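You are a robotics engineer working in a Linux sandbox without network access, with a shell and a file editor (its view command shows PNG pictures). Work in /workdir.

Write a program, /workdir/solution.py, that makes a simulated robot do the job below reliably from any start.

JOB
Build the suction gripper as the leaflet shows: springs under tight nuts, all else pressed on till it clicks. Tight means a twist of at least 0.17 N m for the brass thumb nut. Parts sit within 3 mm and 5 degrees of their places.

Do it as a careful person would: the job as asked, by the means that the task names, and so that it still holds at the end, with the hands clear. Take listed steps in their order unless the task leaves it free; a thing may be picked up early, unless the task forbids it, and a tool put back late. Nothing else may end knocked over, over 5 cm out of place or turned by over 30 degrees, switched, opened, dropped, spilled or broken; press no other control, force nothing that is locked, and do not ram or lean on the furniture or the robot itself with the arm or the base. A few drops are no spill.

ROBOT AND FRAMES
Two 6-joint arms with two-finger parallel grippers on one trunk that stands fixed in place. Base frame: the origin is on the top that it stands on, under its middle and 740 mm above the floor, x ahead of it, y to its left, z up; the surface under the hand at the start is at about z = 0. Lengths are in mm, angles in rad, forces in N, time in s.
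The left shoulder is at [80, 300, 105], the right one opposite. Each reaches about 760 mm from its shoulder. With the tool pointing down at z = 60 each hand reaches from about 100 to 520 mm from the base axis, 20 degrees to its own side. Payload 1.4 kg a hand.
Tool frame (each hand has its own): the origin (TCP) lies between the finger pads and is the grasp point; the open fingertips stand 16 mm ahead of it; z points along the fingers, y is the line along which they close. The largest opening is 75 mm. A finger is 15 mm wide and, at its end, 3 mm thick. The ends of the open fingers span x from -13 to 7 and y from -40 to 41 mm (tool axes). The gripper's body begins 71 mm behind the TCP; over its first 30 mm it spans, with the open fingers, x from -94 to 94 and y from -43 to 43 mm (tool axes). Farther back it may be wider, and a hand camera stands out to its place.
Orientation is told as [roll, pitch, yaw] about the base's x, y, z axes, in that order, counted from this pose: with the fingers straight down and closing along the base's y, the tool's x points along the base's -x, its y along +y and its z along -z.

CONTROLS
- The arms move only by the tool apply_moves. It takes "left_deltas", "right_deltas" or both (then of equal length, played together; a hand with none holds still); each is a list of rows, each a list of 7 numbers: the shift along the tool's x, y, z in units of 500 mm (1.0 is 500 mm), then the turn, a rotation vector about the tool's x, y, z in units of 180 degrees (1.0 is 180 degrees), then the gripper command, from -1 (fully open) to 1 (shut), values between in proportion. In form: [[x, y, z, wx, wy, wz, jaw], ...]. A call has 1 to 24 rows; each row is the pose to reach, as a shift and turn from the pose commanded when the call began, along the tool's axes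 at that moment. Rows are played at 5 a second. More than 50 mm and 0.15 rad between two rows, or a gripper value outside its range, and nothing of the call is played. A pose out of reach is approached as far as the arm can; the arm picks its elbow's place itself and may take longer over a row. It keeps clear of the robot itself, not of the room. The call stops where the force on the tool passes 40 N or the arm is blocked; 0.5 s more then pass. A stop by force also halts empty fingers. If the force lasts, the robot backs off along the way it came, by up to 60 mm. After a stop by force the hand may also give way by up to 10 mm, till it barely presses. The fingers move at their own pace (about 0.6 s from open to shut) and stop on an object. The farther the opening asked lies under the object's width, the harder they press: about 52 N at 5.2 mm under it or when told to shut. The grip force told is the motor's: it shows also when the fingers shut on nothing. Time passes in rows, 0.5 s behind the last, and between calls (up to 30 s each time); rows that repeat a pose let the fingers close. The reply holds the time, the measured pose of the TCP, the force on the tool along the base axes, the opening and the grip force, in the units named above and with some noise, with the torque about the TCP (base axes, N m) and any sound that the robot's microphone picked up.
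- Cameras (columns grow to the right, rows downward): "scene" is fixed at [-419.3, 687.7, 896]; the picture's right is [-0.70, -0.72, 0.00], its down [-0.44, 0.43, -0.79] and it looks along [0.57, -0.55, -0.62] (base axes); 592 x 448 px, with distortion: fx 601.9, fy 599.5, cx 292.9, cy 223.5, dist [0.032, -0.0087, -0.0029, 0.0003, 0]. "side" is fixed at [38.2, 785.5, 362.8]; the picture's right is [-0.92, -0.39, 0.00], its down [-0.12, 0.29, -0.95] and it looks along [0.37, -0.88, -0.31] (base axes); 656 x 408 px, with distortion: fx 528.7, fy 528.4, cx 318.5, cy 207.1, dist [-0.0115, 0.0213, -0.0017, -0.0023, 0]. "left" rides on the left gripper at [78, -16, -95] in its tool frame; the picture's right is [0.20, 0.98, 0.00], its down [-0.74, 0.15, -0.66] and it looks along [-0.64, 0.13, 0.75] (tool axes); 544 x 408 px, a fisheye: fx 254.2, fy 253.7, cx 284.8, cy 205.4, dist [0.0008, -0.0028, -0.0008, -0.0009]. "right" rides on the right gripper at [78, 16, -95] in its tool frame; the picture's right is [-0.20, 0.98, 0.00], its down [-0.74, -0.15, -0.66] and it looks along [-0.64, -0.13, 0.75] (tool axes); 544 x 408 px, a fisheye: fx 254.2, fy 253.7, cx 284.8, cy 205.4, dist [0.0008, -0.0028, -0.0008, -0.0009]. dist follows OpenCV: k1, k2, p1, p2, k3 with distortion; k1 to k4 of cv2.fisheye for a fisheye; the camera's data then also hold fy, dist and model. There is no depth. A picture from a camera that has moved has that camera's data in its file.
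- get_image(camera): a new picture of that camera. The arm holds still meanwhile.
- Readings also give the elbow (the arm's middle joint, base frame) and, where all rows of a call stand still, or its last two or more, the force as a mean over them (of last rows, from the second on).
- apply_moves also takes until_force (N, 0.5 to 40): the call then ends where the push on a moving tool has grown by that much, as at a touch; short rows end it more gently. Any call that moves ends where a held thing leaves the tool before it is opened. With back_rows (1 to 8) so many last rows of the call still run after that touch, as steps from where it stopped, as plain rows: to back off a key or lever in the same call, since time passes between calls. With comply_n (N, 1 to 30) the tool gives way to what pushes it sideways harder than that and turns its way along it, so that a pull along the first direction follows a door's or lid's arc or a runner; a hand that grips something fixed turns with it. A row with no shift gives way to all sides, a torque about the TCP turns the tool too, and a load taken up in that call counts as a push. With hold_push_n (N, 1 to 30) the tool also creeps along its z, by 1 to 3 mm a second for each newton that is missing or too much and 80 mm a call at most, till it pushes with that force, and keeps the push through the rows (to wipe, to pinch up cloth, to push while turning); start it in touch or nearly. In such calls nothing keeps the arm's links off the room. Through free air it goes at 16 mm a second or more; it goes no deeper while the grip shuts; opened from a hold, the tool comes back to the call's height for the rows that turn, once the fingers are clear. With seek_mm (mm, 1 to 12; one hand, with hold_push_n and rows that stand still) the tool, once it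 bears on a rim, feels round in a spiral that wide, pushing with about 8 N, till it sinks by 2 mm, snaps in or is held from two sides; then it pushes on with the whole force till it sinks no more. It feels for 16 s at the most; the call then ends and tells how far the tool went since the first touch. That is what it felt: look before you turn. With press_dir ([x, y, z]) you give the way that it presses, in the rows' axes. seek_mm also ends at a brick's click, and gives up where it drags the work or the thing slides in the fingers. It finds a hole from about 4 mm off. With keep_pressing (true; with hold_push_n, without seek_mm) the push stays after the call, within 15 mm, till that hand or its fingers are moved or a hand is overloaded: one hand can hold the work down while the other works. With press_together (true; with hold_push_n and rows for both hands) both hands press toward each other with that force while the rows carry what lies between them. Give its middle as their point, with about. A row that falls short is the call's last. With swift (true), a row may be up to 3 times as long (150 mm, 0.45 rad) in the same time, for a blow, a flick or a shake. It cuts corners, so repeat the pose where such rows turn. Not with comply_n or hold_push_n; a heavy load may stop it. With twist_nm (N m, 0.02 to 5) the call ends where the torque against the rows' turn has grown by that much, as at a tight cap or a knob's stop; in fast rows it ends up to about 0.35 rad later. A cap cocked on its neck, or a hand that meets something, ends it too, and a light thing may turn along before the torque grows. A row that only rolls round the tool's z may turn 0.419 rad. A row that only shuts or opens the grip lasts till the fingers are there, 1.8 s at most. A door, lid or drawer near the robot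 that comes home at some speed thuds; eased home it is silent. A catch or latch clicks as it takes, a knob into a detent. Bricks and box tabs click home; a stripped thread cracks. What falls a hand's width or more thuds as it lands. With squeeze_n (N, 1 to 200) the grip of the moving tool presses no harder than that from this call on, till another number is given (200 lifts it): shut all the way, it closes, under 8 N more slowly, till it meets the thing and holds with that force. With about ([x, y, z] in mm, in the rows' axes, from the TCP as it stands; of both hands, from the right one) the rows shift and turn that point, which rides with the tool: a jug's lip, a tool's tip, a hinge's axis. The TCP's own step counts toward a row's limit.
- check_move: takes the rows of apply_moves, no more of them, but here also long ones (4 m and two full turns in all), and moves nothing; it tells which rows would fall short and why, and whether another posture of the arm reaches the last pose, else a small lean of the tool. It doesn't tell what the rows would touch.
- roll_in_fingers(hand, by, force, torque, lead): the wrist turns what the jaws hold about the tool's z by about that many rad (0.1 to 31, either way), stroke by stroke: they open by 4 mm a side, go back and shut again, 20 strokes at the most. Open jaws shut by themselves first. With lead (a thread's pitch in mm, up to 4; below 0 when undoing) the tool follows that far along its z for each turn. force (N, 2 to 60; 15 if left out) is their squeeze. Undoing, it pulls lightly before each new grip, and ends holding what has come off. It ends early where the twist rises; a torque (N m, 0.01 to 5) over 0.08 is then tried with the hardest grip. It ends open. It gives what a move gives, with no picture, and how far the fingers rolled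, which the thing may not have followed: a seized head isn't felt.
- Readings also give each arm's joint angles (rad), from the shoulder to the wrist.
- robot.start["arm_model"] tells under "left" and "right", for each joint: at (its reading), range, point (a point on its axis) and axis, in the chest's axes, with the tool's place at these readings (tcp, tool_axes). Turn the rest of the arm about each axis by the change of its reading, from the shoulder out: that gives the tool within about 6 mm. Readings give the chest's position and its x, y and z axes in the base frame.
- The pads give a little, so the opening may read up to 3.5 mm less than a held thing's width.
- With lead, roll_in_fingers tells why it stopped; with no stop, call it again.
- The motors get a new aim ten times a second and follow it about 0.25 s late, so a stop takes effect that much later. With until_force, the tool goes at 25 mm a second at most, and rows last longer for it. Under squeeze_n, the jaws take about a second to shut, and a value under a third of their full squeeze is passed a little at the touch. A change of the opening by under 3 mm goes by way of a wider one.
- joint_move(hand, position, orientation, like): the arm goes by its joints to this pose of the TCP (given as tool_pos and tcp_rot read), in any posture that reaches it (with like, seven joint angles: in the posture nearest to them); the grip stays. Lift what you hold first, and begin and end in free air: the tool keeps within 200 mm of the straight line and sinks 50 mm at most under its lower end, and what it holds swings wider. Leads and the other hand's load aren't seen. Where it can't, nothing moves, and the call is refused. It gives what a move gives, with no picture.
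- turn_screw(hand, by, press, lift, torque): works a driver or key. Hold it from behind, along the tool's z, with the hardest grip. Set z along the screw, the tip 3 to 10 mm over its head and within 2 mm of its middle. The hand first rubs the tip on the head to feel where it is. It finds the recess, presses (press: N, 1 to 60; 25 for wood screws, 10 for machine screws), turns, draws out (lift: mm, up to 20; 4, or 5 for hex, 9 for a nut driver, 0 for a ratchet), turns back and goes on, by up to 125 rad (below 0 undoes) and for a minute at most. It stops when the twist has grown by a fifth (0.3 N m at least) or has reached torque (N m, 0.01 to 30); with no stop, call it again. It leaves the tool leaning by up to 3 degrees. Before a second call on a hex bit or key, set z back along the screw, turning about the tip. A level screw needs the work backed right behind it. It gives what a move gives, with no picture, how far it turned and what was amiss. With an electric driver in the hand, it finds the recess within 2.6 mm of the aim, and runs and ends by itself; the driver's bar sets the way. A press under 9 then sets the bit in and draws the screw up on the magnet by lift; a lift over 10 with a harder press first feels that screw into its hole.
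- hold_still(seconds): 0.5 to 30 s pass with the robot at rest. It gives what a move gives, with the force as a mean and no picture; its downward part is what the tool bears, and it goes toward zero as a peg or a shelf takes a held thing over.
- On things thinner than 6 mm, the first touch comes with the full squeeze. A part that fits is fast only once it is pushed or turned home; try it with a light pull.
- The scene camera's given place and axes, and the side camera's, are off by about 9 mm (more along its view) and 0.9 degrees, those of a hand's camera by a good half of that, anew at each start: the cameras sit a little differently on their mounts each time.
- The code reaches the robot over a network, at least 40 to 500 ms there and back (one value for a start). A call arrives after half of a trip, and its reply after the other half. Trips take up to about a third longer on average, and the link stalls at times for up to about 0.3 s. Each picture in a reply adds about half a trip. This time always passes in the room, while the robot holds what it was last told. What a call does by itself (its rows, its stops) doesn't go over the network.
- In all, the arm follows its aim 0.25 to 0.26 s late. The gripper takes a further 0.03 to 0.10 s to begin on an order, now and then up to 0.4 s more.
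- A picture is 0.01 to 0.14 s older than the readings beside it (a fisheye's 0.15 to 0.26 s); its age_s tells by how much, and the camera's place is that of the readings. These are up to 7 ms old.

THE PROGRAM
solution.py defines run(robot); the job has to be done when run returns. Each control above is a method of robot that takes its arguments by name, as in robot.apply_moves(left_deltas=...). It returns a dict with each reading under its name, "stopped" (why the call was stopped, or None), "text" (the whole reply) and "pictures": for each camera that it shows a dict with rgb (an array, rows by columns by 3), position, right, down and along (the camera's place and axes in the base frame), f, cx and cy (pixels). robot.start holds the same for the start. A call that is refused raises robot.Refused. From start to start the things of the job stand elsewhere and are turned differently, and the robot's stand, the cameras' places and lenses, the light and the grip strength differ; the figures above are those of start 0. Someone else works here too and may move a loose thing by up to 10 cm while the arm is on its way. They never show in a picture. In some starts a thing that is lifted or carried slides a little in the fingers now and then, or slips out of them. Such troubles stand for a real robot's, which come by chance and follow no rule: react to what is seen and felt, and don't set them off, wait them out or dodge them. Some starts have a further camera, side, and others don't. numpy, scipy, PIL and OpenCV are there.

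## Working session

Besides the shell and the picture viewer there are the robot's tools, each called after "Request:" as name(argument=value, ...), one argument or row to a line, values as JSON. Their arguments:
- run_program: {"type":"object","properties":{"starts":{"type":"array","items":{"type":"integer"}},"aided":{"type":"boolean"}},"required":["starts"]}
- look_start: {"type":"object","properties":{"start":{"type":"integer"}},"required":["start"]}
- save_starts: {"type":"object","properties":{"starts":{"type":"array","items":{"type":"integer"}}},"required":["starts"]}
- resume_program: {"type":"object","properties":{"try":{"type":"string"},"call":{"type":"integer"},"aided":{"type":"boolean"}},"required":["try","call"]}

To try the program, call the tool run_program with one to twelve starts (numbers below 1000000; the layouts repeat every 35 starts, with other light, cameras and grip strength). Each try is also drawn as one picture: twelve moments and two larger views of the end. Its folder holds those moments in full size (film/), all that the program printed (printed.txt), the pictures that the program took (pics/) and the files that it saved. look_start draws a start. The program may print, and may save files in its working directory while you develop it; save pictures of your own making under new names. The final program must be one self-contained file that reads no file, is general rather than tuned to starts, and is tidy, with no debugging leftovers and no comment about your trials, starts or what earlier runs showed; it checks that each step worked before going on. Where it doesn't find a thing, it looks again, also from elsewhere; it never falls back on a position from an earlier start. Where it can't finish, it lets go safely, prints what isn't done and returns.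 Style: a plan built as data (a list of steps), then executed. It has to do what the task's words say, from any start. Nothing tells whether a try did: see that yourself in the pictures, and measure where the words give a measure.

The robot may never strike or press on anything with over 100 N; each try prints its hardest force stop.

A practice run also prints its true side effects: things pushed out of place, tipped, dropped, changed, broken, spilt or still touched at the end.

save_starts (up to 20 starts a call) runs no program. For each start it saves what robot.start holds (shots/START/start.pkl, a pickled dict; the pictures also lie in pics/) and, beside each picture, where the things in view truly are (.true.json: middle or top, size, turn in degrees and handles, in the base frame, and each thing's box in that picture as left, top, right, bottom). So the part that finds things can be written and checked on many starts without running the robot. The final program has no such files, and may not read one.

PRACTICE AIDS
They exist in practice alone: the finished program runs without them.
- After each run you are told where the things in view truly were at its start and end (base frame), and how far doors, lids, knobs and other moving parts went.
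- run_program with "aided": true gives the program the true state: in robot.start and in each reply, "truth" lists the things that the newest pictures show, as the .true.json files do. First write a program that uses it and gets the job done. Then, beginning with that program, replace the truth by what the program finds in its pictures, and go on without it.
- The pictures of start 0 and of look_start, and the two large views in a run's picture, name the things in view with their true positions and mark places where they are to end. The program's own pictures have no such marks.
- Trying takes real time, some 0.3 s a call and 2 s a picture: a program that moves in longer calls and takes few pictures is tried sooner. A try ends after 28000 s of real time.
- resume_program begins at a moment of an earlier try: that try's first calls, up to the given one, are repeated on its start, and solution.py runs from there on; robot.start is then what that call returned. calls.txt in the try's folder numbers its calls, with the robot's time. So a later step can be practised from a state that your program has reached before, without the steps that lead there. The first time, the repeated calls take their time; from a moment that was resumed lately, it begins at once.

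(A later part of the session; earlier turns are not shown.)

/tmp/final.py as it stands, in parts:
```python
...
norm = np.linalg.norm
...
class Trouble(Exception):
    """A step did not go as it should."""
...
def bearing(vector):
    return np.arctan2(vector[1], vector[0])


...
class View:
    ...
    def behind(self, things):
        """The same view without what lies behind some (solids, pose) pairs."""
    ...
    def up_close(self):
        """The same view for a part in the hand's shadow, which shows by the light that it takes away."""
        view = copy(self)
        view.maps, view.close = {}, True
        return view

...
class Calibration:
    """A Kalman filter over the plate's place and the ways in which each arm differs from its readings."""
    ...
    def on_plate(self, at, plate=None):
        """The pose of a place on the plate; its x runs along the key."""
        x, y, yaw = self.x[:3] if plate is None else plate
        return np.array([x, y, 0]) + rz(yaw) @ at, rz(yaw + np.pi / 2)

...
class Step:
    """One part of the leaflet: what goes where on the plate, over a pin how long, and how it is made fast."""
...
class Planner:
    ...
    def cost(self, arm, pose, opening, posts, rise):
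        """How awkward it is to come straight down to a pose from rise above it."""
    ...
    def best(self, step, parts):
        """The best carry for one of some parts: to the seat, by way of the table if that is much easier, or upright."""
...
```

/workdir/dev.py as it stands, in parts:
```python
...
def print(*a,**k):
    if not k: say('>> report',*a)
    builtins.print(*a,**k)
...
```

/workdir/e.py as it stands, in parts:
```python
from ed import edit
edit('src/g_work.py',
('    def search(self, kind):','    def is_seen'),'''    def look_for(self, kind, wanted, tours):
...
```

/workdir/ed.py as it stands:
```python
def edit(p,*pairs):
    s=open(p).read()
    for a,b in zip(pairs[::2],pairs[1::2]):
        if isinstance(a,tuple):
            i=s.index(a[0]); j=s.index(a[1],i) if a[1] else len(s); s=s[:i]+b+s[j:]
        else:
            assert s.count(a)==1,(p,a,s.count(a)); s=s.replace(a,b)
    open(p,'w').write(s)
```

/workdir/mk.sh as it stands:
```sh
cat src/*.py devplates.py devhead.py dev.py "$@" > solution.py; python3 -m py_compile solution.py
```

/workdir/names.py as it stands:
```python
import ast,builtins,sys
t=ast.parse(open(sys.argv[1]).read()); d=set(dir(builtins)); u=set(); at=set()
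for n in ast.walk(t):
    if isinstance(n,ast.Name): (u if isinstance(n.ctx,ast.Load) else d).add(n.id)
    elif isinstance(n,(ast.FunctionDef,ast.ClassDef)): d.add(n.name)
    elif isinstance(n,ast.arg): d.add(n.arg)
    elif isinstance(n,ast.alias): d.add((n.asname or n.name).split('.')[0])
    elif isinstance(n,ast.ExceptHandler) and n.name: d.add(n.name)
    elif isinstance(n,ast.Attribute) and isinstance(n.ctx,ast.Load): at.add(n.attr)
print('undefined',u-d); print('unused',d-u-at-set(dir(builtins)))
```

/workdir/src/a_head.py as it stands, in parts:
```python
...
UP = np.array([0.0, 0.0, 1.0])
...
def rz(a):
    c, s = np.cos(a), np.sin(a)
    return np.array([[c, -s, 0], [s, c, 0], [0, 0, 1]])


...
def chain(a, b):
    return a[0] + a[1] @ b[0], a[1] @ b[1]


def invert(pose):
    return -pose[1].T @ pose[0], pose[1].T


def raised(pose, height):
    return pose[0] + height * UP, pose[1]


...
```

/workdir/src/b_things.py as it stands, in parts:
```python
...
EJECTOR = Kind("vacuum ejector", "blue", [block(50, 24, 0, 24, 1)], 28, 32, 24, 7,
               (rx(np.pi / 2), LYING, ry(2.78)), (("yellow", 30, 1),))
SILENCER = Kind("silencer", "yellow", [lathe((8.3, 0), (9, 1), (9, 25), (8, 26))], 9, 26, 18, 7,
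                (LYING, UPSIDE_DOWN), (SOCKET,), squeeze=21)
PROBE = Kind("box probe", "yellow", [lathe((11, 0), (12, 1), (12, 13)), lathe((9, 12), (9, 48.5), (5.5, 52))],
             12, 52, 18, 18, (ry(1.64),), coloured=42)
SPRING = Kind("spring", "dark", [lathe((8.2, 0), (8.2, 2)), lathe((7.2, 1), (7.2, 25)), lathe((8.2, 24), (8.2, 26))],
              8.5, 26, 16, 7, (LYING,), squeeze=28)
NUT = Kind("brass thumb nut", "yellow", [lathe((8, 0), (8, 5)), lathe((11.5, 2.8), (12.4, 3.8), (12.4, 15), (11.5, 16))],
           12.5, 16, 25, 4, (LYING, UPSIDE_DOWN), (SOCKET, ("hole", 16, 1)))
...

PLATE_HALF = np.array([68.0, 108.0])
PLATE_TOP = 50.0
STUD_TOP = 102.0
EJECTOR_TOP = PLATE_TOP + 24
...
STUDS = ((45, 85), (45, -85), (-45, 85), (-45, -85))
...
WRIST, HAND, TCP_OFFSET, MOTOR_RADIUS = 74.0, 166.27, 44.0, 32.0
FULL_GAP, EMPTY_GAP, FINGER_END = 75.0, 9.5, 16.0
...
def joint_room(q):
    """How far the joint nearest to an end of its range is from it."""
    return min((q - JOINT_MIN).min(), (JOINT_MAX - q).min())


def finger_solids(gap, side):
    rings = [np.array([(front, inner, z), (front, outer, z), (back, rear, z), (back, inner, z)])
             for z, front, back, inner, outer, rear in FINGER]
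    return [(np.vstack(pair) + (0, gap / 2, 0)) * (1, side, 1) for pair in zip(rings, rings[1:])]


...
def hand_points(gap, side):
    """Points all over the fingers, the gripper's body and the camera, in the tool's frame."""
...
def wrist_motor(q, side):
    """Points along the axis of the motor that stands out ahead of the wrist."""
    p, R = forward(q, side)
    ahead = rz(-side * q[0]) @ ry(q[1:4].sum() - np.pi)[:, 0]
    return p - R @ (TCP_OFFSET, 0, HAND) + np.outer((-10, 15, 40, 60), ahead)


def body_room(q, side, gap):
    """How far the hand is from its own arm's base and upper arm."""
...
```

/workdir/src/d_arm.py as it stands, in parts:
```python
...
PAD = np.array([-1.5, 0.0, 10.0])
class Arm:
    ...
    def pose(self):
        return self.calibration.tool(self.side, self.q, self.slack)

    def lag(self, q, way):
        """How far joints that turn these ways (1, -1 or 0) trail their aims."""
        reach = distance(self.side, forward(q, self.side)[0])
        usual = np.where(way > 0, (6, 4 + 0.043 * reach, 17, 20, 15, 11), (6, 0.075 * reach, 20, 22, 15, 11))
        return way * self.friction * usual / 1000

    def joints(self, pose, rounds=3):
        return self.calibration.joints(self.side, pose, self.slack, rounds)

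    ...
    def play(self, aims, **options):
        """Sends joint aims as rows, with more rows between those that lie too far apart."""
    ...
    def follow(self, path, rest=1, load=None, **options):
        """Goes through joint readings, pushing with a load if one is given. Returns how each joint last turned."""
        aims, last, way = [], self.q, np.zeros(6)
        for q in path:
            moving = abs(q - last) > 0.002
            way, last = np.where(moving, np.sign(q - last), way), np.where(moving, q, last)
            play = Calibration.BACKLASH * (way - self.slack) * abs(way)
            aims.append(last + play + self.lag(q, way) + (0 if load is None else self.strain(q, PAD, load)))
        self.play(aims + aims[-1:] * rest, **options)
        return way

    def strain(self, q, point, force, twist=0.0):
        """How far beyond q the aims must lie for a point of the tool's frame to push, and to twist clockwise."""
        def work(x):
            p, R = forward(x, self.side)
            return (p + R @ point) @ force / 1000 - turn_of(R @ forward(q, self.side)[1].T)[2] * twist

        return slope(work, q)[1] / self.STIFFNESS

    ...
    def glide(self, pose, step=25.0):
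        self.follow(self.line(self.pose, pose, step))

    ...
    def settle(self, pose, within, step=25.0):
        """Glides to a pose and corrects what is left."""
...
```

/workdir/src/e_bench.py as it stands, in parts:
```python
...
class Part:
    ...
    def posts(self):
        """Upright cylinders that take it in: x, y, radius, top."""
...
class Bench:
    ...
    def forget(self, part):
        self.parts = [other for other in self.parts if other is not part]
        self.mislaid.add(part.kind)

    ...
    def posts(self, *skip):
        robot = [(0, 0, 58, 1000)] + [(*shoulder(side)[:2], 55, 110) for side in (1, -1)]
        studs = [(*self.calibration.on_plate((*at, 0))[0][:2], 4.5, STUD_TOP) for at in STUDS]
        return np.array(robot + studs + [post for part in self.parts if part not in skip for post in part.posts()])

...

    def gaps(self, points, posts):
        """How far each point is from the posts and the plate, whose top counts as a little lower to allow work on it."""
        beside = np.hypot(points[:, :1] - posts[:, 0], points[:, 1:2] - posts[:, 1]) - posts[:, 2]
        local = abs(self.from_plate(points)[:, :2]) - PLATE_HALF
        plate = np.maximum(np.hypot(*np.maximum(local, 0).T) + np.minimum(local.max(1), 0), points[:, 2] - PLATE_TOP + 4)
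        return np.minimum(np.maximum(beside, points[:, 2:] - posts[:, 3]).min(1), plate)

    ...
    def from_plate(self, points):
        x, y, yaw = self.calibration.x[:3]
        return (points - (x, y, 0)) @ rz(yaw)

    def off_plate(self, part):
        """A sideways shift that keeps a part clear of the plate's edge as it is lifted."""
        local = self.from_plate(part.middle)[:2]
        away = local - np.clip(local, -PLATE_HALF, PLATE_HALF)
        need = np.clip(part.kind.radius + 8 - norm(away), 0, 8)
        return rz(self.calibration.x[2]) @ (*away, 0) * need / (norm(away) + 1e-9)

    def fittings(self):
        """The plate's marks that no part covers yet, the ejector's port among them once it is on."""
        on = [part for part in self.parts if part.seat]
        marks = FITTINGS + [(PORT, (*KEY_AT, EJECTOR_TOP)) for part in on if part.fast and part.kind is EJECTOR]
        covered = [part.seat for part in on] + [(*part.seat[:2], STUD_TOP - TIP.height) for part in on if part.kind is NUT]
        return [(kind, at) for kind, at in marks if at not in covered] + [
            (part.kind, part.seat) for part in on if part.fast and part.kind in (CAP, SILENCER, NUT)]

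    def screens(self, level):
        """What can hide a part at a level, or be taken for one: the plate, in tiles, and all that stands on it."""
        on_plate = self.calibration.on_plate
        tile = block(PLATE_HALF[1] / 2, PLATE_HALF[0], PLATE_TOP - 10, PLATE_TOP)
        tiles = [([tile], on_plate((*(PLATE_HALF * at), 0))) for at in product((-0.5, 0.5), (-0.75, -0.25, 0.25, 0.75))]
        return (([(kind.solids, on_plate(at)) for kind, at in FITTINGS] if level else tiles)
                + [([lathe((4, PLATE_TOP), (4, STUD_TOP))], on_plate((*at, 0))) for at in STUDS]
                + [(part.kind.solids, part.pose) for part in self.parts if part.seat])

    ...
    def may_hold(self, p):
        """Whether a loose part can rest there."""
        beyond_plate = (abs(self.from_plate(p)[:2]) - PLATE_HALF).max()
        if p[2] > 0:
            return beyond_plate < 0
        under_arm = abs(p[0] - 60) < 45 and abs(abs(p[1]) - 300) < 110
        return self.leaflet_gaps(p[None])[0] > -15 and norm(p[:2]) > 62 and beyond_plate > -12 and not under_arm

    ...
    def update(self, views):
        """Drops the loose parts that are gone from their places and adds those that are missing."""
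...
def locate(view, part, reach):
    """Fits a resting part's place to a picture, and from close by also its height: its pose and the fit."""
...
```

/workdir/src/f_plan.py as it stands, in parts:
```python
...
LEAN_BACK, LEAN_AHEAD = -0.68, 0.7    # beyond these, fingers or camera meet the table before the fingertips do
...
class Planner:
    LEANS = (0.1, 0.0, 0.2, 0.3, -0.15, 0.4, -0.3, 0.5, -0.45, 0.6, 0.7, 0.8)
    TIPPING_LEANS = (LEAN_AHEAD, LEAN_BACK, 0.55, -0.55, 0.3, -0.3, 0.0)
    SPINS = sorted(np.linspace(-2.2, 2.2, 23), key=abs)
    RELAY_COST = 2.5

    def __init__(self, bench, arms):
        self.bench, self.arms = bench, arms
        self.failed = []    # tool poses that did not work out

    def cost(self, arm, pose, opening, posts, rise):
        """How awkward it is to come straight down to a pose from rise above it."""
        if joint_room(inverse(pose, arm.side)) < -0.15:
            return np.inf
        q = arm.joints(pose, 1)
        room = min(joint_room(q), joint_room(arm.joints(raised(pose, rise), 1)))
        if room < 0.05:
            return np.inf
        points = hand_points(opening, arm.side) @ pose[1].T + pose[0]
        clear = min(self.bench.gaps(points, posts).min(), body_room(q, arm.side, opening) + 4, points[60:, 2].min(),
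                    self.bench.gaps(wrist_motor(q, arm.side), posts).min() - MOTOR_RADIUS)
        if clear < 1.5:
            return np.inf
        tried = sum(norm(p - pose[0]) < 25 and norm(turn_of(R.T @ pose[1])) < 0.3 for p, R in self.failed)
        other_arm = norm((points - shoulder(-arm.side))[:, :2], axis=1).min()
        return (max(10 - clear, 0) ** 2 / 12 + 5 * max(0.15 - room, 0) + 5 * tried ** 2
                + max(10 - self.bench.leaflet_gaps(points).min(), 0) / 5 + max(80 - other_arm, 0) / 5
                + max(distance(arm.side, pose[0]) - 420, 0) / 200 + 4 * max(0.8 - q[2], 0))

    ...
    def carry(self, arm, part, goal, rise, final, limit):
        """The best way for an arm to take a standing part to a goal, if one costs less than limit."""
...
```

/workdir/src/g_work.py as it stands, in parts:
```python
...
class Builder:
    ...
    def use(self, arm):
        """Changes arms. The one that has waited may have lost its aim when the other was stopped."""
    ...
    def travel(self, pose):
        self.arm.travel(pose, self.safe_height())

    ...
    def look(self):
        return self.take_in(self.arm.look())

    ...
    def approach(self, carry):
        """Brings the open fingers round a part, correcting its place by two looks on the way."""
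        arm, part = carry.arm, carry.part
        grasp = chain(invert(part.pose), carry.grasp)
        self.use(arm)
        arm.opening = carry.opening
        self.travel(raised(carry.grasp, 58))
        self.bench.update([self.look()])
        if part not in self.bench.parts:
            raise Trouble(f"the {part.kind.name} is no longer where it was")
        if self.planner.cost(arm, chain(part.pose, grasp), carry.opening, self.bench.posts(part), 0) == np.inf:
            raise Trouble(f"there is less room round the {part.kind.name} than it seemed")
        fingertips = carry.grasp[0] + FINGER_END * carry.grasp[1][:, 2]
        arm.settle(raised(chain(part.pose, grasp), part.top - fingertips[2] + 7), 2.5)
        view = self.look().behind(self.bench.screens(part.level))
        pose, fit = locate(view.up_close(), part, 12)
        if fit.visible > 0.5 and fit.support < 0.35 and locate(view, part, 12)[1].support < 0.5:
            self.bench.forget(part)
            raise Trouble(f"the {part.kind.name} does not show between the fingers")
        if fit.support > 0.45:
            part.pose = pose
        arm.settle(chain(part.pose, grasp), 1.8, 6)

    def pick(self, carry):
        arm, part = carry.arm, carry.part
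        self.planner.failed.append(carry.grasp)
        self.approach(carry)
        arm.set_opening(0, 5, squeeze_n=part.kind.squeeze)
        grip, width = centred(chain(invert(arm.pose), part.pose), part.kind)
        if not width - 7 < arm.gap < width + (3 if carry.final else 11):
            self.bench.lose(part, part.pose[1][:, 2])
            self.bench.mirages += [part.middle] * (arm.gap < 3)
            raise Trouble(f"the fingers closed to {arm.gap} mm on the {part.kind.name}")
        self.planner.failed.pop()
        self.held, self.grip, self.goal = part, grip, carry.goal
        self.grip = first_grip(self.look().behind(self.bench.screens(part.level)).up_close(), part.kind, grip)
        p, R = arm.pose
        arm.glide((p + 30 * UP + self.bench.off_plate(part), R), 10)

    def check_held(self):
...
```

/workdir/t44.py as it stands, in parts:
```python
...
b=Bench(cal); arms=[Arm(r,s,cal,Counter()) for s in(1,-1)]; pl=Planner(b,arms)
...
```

```bash
cd /workdir && rm -rf src_032 && cp -r src src_032 && cat > e50.py <<'E'
from ed import edit
edit('src/b_things.py','''PLATE_HALF = np.array([68.0, 108.0])
PLATE_TOP = 50.0
''','''PLATE_HALF, FOOT_HALF = np.array([68.0, 108.0]), np.array([60.0, 75.0])
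PLATE_BOTTOM, PLATE_TOP = 35.0, 50.0
''')
edit('src/d_arm.py',('''        aims, last, way = [], self.q, np.zeros(6)''','''        self.play(aims + aims[-1:] * rest'''),
'''        aims, last, way, resting = [], self.q, np.zeros(6), True
        for q in path:
            moving = abs(q - last) > 0.002
            way = np.where(moving, np.sign(q - last), way)
            lead = Calibration.BACKLASH * (way - self.slack) * abs(way) + self.lag(q, way)
            if load is not None:
                lead += self.strain(q, PAD, load)
            # The joints only set off together if each has first taken up its friction.
            if resting and moving.any():
                aims.append(last + lead)
            last, resting = np.where(moving, q, last), not moving.any()
            aims.append(last + lead)
'''.replace('resting','still'))
edit('src/e_bench.py','def gaps(self, points, posts):','def gaps(self, points, posts, plate_half=PLATE_HALF):',
'local = abs(self.from_plate(points)[:, :2]) - PLATE_HALF','local = abs(self.from_plate(points)[:, :2]) - plate_half',
('    def off_plate(self, part):','    def fittings(self):'),
'''    def plate_edge(self, p):
        """How far a point is beyond the plate's edge, and the way outward there."""
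        local = self.from_plate(p)[:2]
        beyond = abs(local) - PLATE_HALF
        return beyond.max(), rz(self.calibration.x[2])[:, beyond.argmax()] * np.sign(local[beyond.argmax()])

    def off_plate(self, part):
        """A sideways shift that keeps a part clear of the plate's edge as it is lifted."""
        beyond, outward = self.plate_edge(part.middle)
        return outward * np.clip(part.kind.radius + 8 - beyond, 0, 0 if part.level else 8)

    def way_out(self, pose):
        """The level shift that frees fingers which slant in under the plate's edge."""
        tips, back = pose[0] + FINGER_END * pose[1][:, 2], pose[1][:, 2] * (-1, -1, 0)
        beyond, outward = self.plate_edge(tips)
        under = tips[2] < PLATE_BOTTOM and beyond < 12 and back @ outward > 0.3
        return back * (30 - beyond) / (back @ outward) if under else 0 * UP

''',
'PLATE_TOP - 10, PLATE_TOP)','PLATE_BOTTOM, PLATE_TOP)',
'beyond_plate = (abs(self.from_plate(p)[:2]) - PLATE_HALF).max()','beyond_plate = self.plate_edge(p)[0]',
'beyond_plate > -12','beyond_plate > -16')
edit('src/f_plan.py','-0.45, 0.6, 0.7, 0.8)','-0.45, 0.6, 0.7, 0.8, LEAN_BACK)',
('''        q = arm.joints(pose, 1)
        room''','''        if clear < 1.5:'''),
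'''        q, out = arm.joints(pose, 1), self.bench.way_out(pose)
        room = min(joint_room(q), joint_room(arm.joints(raised(pose, rise, out), 1)))
        if room < 0.05:
            return np.inf
        points = hand_points(opening, arm.side) @ pose[1].T + pose[0]
        clear = min(self.bench.gaps(points + out, posts).min(), body_room(q, arm.side, opening) + 4,
                    self.bench.gaps(wrist_motor(q, arm.side), posts).min() - MOTOR_RADIUS, points[60:, 2].min())
        if out.any():
            plate_half = np.where(points[:, 2:] < PLATE_BOTTOM - 4, FOOT_HALF, PLATE_HALF)
            clear = min(clear, self.bench.gaps(points, posts, plate_half).min())
''')
edit('src/a_head.py','''def raised(pose, height):
    return pose[0] + height * UP, pose[1]''','''def raised(pose, height, aside=0.0):
    return pose[0] + height * UP + aside, pose[1]''')
edit('src/g_work.py','''        grasp = chain(invert(part.pose), carry.grasp)
''','''        grasp, out = chain(invert(part.pose), carry.grasp), self.bench.way_out(carry.grasp)
''','self.travel(raised(carry.grasp, 58))','self.travel(raised(carry.grasp, 58, out))',
'part.top - fingertips[2] + 7), 2.5)','part.top - fingertips[2] + 7, out), 2.5)',
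'''        arm.settle(chain(part.pose, grasp), 1.8, 6)
''','''        if out.any():
            arm.glide(raised(chain(part.pose, grasp), 0, out), 6)
        arm.settle(chain(part.pose, grasp), 1.8, 6)
''','''        p, R = arm.pose
        arm.glide((p + 30 * UP + self.bench.off_plate(part), R), 10)
''','''        out = self.bench.way_out(carry.grasp)
        if out.any():
            arm.glide(raised(arm.pose, 2, out), 6)
        arm.glide(raised(arm.pose, 30, self.bench.off_plate(part)), 10)
''')
E
python3 e50.py; cat t44.py; cat m1.py m2.py
```

```text
from off import *
class Rb: pass
r=Rb(); r.start=pickle.load(open('shots/31/start.pkl','rb')); cal=Calibration({}); cal.x[:2]=290,100
b=Bench(cal); arms=[Arm(r,s,cal,Counter()) for s in(1,-1)]; pl=Planner(b,arms)
def audit(arm,start,pose,gap,h=178):
    up,over=(raised(e,max(h-e[0][2],0)) for e in (start,pose))
    path=arm.line(start,up,22)+arm.line(up,over,36)+arm.line(over,pose,25)
    jump=max(abs(a-c).max() for a,c in zip(path,path[1:]))
    fine=[a+(c-a)*s for a,c in zip(path,path[1:]) for s in (0,.25,.5,.75)]+path[-1:]
    room=min(body_room(q,arm.side,gap) for q in fine)
    return 'jump %.2f room %.0f end %.0f'%(jump,room,norm(cal.tool(arm.side,path[-1],0)[0]-pose[0])),path
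if __name__=='__main__':
  for kind,step in ((CUP,Step(CUP,(45,-85,94),8,'click')),(CAP,Step(CAP,(50,0,50),8,'click'))):
    for xy in [(116,-207),(146,-421),(130,-230),(150,-250),(160,-300),(140,-370),(110,-420),(90,-170),(86,109),(100,30),(80,-60),(175,-300)]:
        b.parts=[Part(kind,(np.array([*xy,0.]),np.eye(3)))]; o=[]; pl.failed=[]
        for k in range(2):
            c=pl.best(step,b.parts)
            if not c: o.append('NONE'); break
            q=c.arm.joints(c.grasp)
            t,path=audit(c.arm,lookout(c.arm.side,0.8,330,165),c.grasp,c.opening)
            o.append('%s c%.1f lean %.2f q0 %.2f spin %.2f %s'%(c.arm.name[0],c.cost,np.arcsin(-c.grasp[1][2,0]),q[0],q[5],t)); pl.failed+=[c.grasp]*3
        print(kind.name[-3:],xy,' | '.join(o),flush=True)
WATCH=4200
main=job
WATCH=4200
RNG=np.random.default_rng(int(time.time()*1e6)%2**31); DROP=[None]
class Dropper:
    def __init__(s,r): s.r=r
    def __getattr__(s,n): return getattr(s.r,n)
    def apply_moves(s,**k):
        if DROP[0]:
            rows=k.get('left_deltas') or k.get('right_deltas'); i=min(DROP[0],len(rows)-4); DROP[0]=None
            for r in rows[i:i+2]: r[6]=max(-1,1-2*(B[0].arm.gap+12)/75)
            say('>> INJECT',i,len(rows)); rows[i+4:]=[]; r=s.r.apply_moves(**k); a=B[0].arm; a.read(r); a.regain()
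            if a.gap>EMPTY_GAP: a.set_opening(0,4)
            raise Stopped('injected drop')
        return s.r.apply_moves(**k)
_put=Builder.put_on; SEEN=set()
def _pp(s,step):
    if step not in SEEN and RNG.random()<.4: DROP[0]=int(RNG.integers(6,10))
    SEEN.add(step); _put(s,step)
Builder.put_on=_pp
def main(robot): job(Dropper(robot))
```

```bash
cd /workdir && cat > e51.py <<'E'
from ed import edit
edit('src/g_work.py',('''        arm, part = carry.arm, carry.part
        grasp, out = chain''','''    def pick(self, carry):'''),
'''        arm, part, bench = carry.arm, carry.part, self.bench
        on_part = chain(invert(part.pose), carry.grasp)
        self.use(arm)
        arm.opening = carry.opening
        self.travel(raised(carry.grasp, 58, bench.way_out(carry.grasp)))
        bench.update([self.look()])
        if part not in bench.parts:
            raise Trouble(f"the {part.kind.name} is no longer where it was")
        grasp = chain(part.pose, on_part)
        if self.planner.cost(arm, grasp, carry.opening, bench.posts(part), 0) == np.inf:
            raise Trouble(f"there is less room round the {part.kind.name} than it seemed")
        out = bench.way_out(grasp)
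        arm.settle(raised(grasp, part.top - fingertips(grasp)[2] + 7, out), 2.5)
        view = self.look().behind(bench.screens(part.level))
        pose, fit = locate(view.up_close(), part, 12)
        if fit.visible > 0.5 and fit.support < 0.35 and locate(view, part, 12)[1].support < 0.5:
            bench.forget(part)
            raise Trouble(f"the {part.kind.name} does not show between the fingers")
        if fit.support > 0.45:
            part.pose, grasp = pose, chain(pose, on_part)
        if out.any():
            arm.glide(raised(grasp, 0, out), 6)
        arm.settle(grasp, 1.8, 6)

''','''        out = self.bench.way_out(carry.grasp)
        if out.any():
            arm.glide(raised(arm.pose, 2, out), 6)''','''        out = self.bench.way_out(arm.pose)
        if out.any():
            arm.glide(raised(arm.pose, 2, out), 6)''')
edit('src/e_bench.py','tips, back = pose[0] + FINGER_END * pose[1][:, 2], pose','tips, back = fingertips(pose), pose')
edit('src/b_things.py','''def finger_solids(gap, side):''','''def fingertips(pose):
    return pose[0] + FINGER_END * pose[1][:, 2]


def finger_solids(gap, side):''')
E
python3 e51.py; cat devplates.py | cut -c1-600; cat > t54.py <<'E'
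from t44 import *
import t44
for plate in ((340,-50),(290,100),(340,50),(290,0)):
  cal.x[:2]=plate; print('plate',plate)
  for kind,step,on in ((NUT,Step(NUT,(45,85,76),26,'screw'),[(SPRING,(*a,50)) for a in STUDS]+[(NUT,(*a,76)) for a in STUDS[1:]]),(SPRING,Step(SPRING,(45,85,50),52,'slide'),[])):
    o=[]
    for xy in [(-25,-105),(20,-100),(0,-94),(45,-110),(0,104),(-40,98),(-72,0),(-72,60),(72,0),(72,-60),(60,-92),(-60,92)]:
        p=Part(kind,(cal.on_plate((*xy,0))[0],np.eye(3)))
        b.parts=[p]+[Part(k,cal.on_plate(s),s) for k,s in on+[(EJECTOR,(0,24,50)),(SILENCER,(0,24,74)),(PROBE,(0,-38,50))]]
        c=pl.best(step,[p])
        o.append(f'{xy}:'+('NONE' if not c else '%s%.0f/%.1f/%.0f%s'%(c.arm.name[0],c.cost,np.arcsin(-c.grasp[1][2,0]),norm(b.way_out(c.grasp)),'F'*c.final)))
    print(' ',kind.name[-3:],' '.join(o).replace(', ',','),flush=True)
E
timeout 550 python3 t54.py
```

```text
PLATES={(267, 346): (340, -50), (320, 276): (340, -50), (400, 302): (340, -50), (439, 155): (340, 50), (507, -246): (340, -250), (439, -8): (290, 0), (300, 405): (340, 50), (217, 140): (290, -100), (451, -221): (340, -250), (185, 418): (340, 50), (384, 25): (340, -150), (272, 550): (340, 150), (462, 134): (340, -50), (419, 7): (290, -50), (212, 128): (290, 0), (270, 161): (290, -100), (462, 41): (340, 50), (447, 21): (340, -100), (420, 236): (340, 50), (549, 56): (340, 50), (299, 386): (340, 50), (569, 367): (340, 50), (275, 336): (290, 0), (461, -252): (340, -150), (460, 45): (340, -150), (20
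def devplate(truth):
    c=[t for t in truth if 'ejec' in t['name']][0]['centre']
    return PLATES[min(PLATES,key=lambda k:abs(k[0]-c[0])+abs(k[1]-c[1]))]
plate (340, -50)
  nut (-25,-105):r8/-0.5/31F (20,-100):r11/-0.7/37 (0,-94):NONE (45,-110):r5/-0.5/29F (0,104):l8/-0.7/35 (-40,98):NONE (-72,0):l6/-0.5/24F (-72,60):l6/-0.5/24F (72,0):NONE (72,-60):NONE (60,-92):NONE (-60,92):r6/-0.5/46F
  ing (-25,-105):r8/-0.7/31 (20,-100):r9/-0.7/36 (0,-94):NONE (45,-110):r6/-0.5/26F (0,104):l8/-0.7/32 (-40,98):l13/-0.7/39 (-72,0):l6/-0.5/24F (-72,60):l6/-0.5/24F (72,0):NONE (72,-60):NONE (60,-92):NONE (-60,92):r9/-0.7/46
plate (290, 100)
  nut (-25,-105):r11/-0.7/33 (20,-100):NONE (0,-94):NONE (45,-110):r6/-0.5/26 (0,104):l7/-0.7/35 (-40,98):l10/-0.7/38 (-72,0):r7/-0.5/24 (-72,60):r7/-0.5/24 (72,0):NONE (72,-60):NONE (60,-92):r6/-0.5/55 (-60,92):NONE
  ing (-25,-105):r10/-0.7/33 (20,-100):r13/-0.7/37 (0,-94):NONE (45,-110):r7/-0.7/30 (0,104):l8/-0.7/32 (-40,98):l10/-0.7/38 (-72,0):r7/-0.5/24 (-72,60):r7/-0.5/24 (72,0):NONE (72,-60):NONE (60,-92):r9/-0.7/67 (-60,92):NONE
plate (340, 50)
  nut (-25,-105):r9/-0.7/34 (20,-100):NONE (0,-94):NONE (45,-110):r5/-0.5/29 (0,104):l7/-0.7/35 (-40,98):l12/-0.7/38 (-72,0):l6/-0.5/24F (-72,60):r6/-0.5/27 (72,0):NONE (72,-60):NONE (60,-92):r10/-0.7/67 (-60,92):l10/0.8/46F
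  ing (-25,-105):r8/-0.7/31 (20,-100):r9/-0.7/36 (0,-94):NONE (45,-110):r6/-0.5/26 (0,104):l8/-0.7/32 (-40,98):l10/-0.7/38 (-72,0):l6/-0.5/24F (-72,60):r7/-0.5/24 (72,0):NONE (72,-60):NONE (60,-92):NONE (-60,92):NONE
```

```bash
cd /workdir && cat > e52.py <<'E'
from ed import edit
edit('src/e_bench.py',('    def way_out(self, pose):','    def fittings(self):'),
'''    def way_out(self, pose):
        """The level shift, along their pads, that frees fingers which reach to or under the plate's edge."""
        tips, along = fingertips(pose), rz(bearing(pose[1][:, 1]))[:, 1]
        beyond, outward = self.plate_edge(tips)
        under = tips[2] < PLATE_BOTTOM and beyond < 14 and abs(along @ outward) > 0.6
        return along * (22 - beyond) / (along @ outward) if under else 0 * UP

''')
E
python3 e52.py; timeout 550 python3 t54.py; cat t14.py
```

```text
plate (340, -50)
  nut (-25,-105):r8/-0.5/23F (20,-100):r11/-0.7/28 (0,-94):NONE (45,-110):r5/-0.5/21F (0,104):l8/-0.7/27 (-40,98):NONE (-72,0):l5/-0.3/16F (-72,60):l4/-0.3/16F (72,0):NONE (72,-60):r9/-0.1/16 (60,-92):r5/-0.3/37F (-60,92):r5/-0.3/36F
  ing (-25,-105):r8/-0.7/23 (20,-100):r9/-0.7/28 (0,-94):NONE (45,-110):r6/-0.5/18F (0,104):l8/-0.7/24 (-40,98):l13/-0.7/31 (-72,0):r6/-0.3/16F (-72,60):l5/-0.3/16F (72,0):NONE (72,-60):NONE (60,-92):NONE (-60,92):r9/-0.7/36
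plate (290, 100)
  nut (-25,-105):r11/-0.7/25 (20,-100):NONE (0,-94):NONE (45,-110):r6/-0.5/18 (0,104):l7/-0.7/27 (-40,98):l10/-0.7/30 (-72,0):l4/-0.3/16F (-72,60):r6/-0.3/16 (72,0):l5/-0.1/16F (72,-60):l7/-0.1/16F (60,-92):r6/-0.5/37 (-60,92):NONE
  ing (-25,-105):r10/-0.7/25 (20,-100):r13/-0.7/29 (0,-94):NONE (45,-110):r7/-0.7/22 (0,104):l8/-0.7/24 (-40,98):l10/-0.7/30 (-72,0):l5/-0.3/16F (-72,60):r7/-0.3/16 (72,0):l5/-0.1/16F (72,-60):l7/-0.1/16F (60,-92):r9/-0.7/40 (-60,92):NONE
plate (340, 50)
  nut (-25,-105):r9/-0.7/26 (20,-100):NONE (0,-94):NONE (45,-110):r5/-0.5/21 (0,104):l7/-0.7/27 (-40,98):l12/-0.7/30 (-72,0):l5/-0.3/16F (-72,60):r6/-0.3/16 (72,0):NONE (72,-60):NONE (60,-92):r8/-0.3/42 (-60,92):l10/0.8/36F
  ing (-25,-105):r8/-0.7/23 (20,-100):r9/-0.7/28 (0,-94):NONE (45,-110):r6/-0.5/18 (0,104):l8/-0.7/24 (-40,98):l10/-0.7/30 (-72,0):l5/-0.3/16F (-72,60):r6/-0.3/16 (72,0):NONE (72,-60):NONE (60,-92):NONE (-60,92):NONE
from off import *
K={k.name:k for k in KIT}
class Rb: pass
rng=np.random.default_rng(int(sys.argv[1]))
for st in range(int(sys.argv[2]),int(sys.argv[3])):
    r=Rb(); r.start=pickle.load(open(f'shots/{st}/start.pkl','rb')); cal=Calibration({}); cal.x[:2]=devplates.devplate(lay.things(st))
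    for s in(1,-1): cal.x[cal.index(s)[3]]=rng.uniform(-.085,.085)
    b=Bench(cal); arms=[Arm(r,s,cal,Counter()) for s in(1,-1)]; pl=Planner(b,arms)
    b.parts=[Part(K[t['name']],(np.array([*t['centre'][:2],0.]),rz(np.radians(t['yaw'])))) for t in lay.things(st)]
    out=[]; t0=time.time()
    for step in leaflet_steps(b):
        for k in range(3):
            if not b.loose(step.kind): break
            c=pl.best(step,b.loose(step.kind))
            if not c: out.append('NONE:%s%s'%(step.kind.name,[b.from_plate(p.pose[0]) for p in b.loose(step.kind)])); break
            lean=np.arcsin(-c.grasp[1][2,0])
            out.append('%s%s%.0f'%('' if c.final else '>',c.arm.name[0],lean*10)+('(%.1f %s)'%(c.cost,b.from_plate(c.part.pose[0])[:2]) if c.cost>(2.5 if c.final else 5) else ''))
            c.part.pose=c.goal; c.part.relays+=1
            if c.final: c.part.seat=step.seat; break
    print(st,'%.0fs'%(time.time()-t0),' '.join(out),flush=True)
```

```bash
cd /workdir && cat src/*.py > /tmp/final.py; python3 names.py /tmp/final.py; sh mk.sh m1.py
```

```text
undefined set()
unused {'_', '__init__', '__str__'}
```

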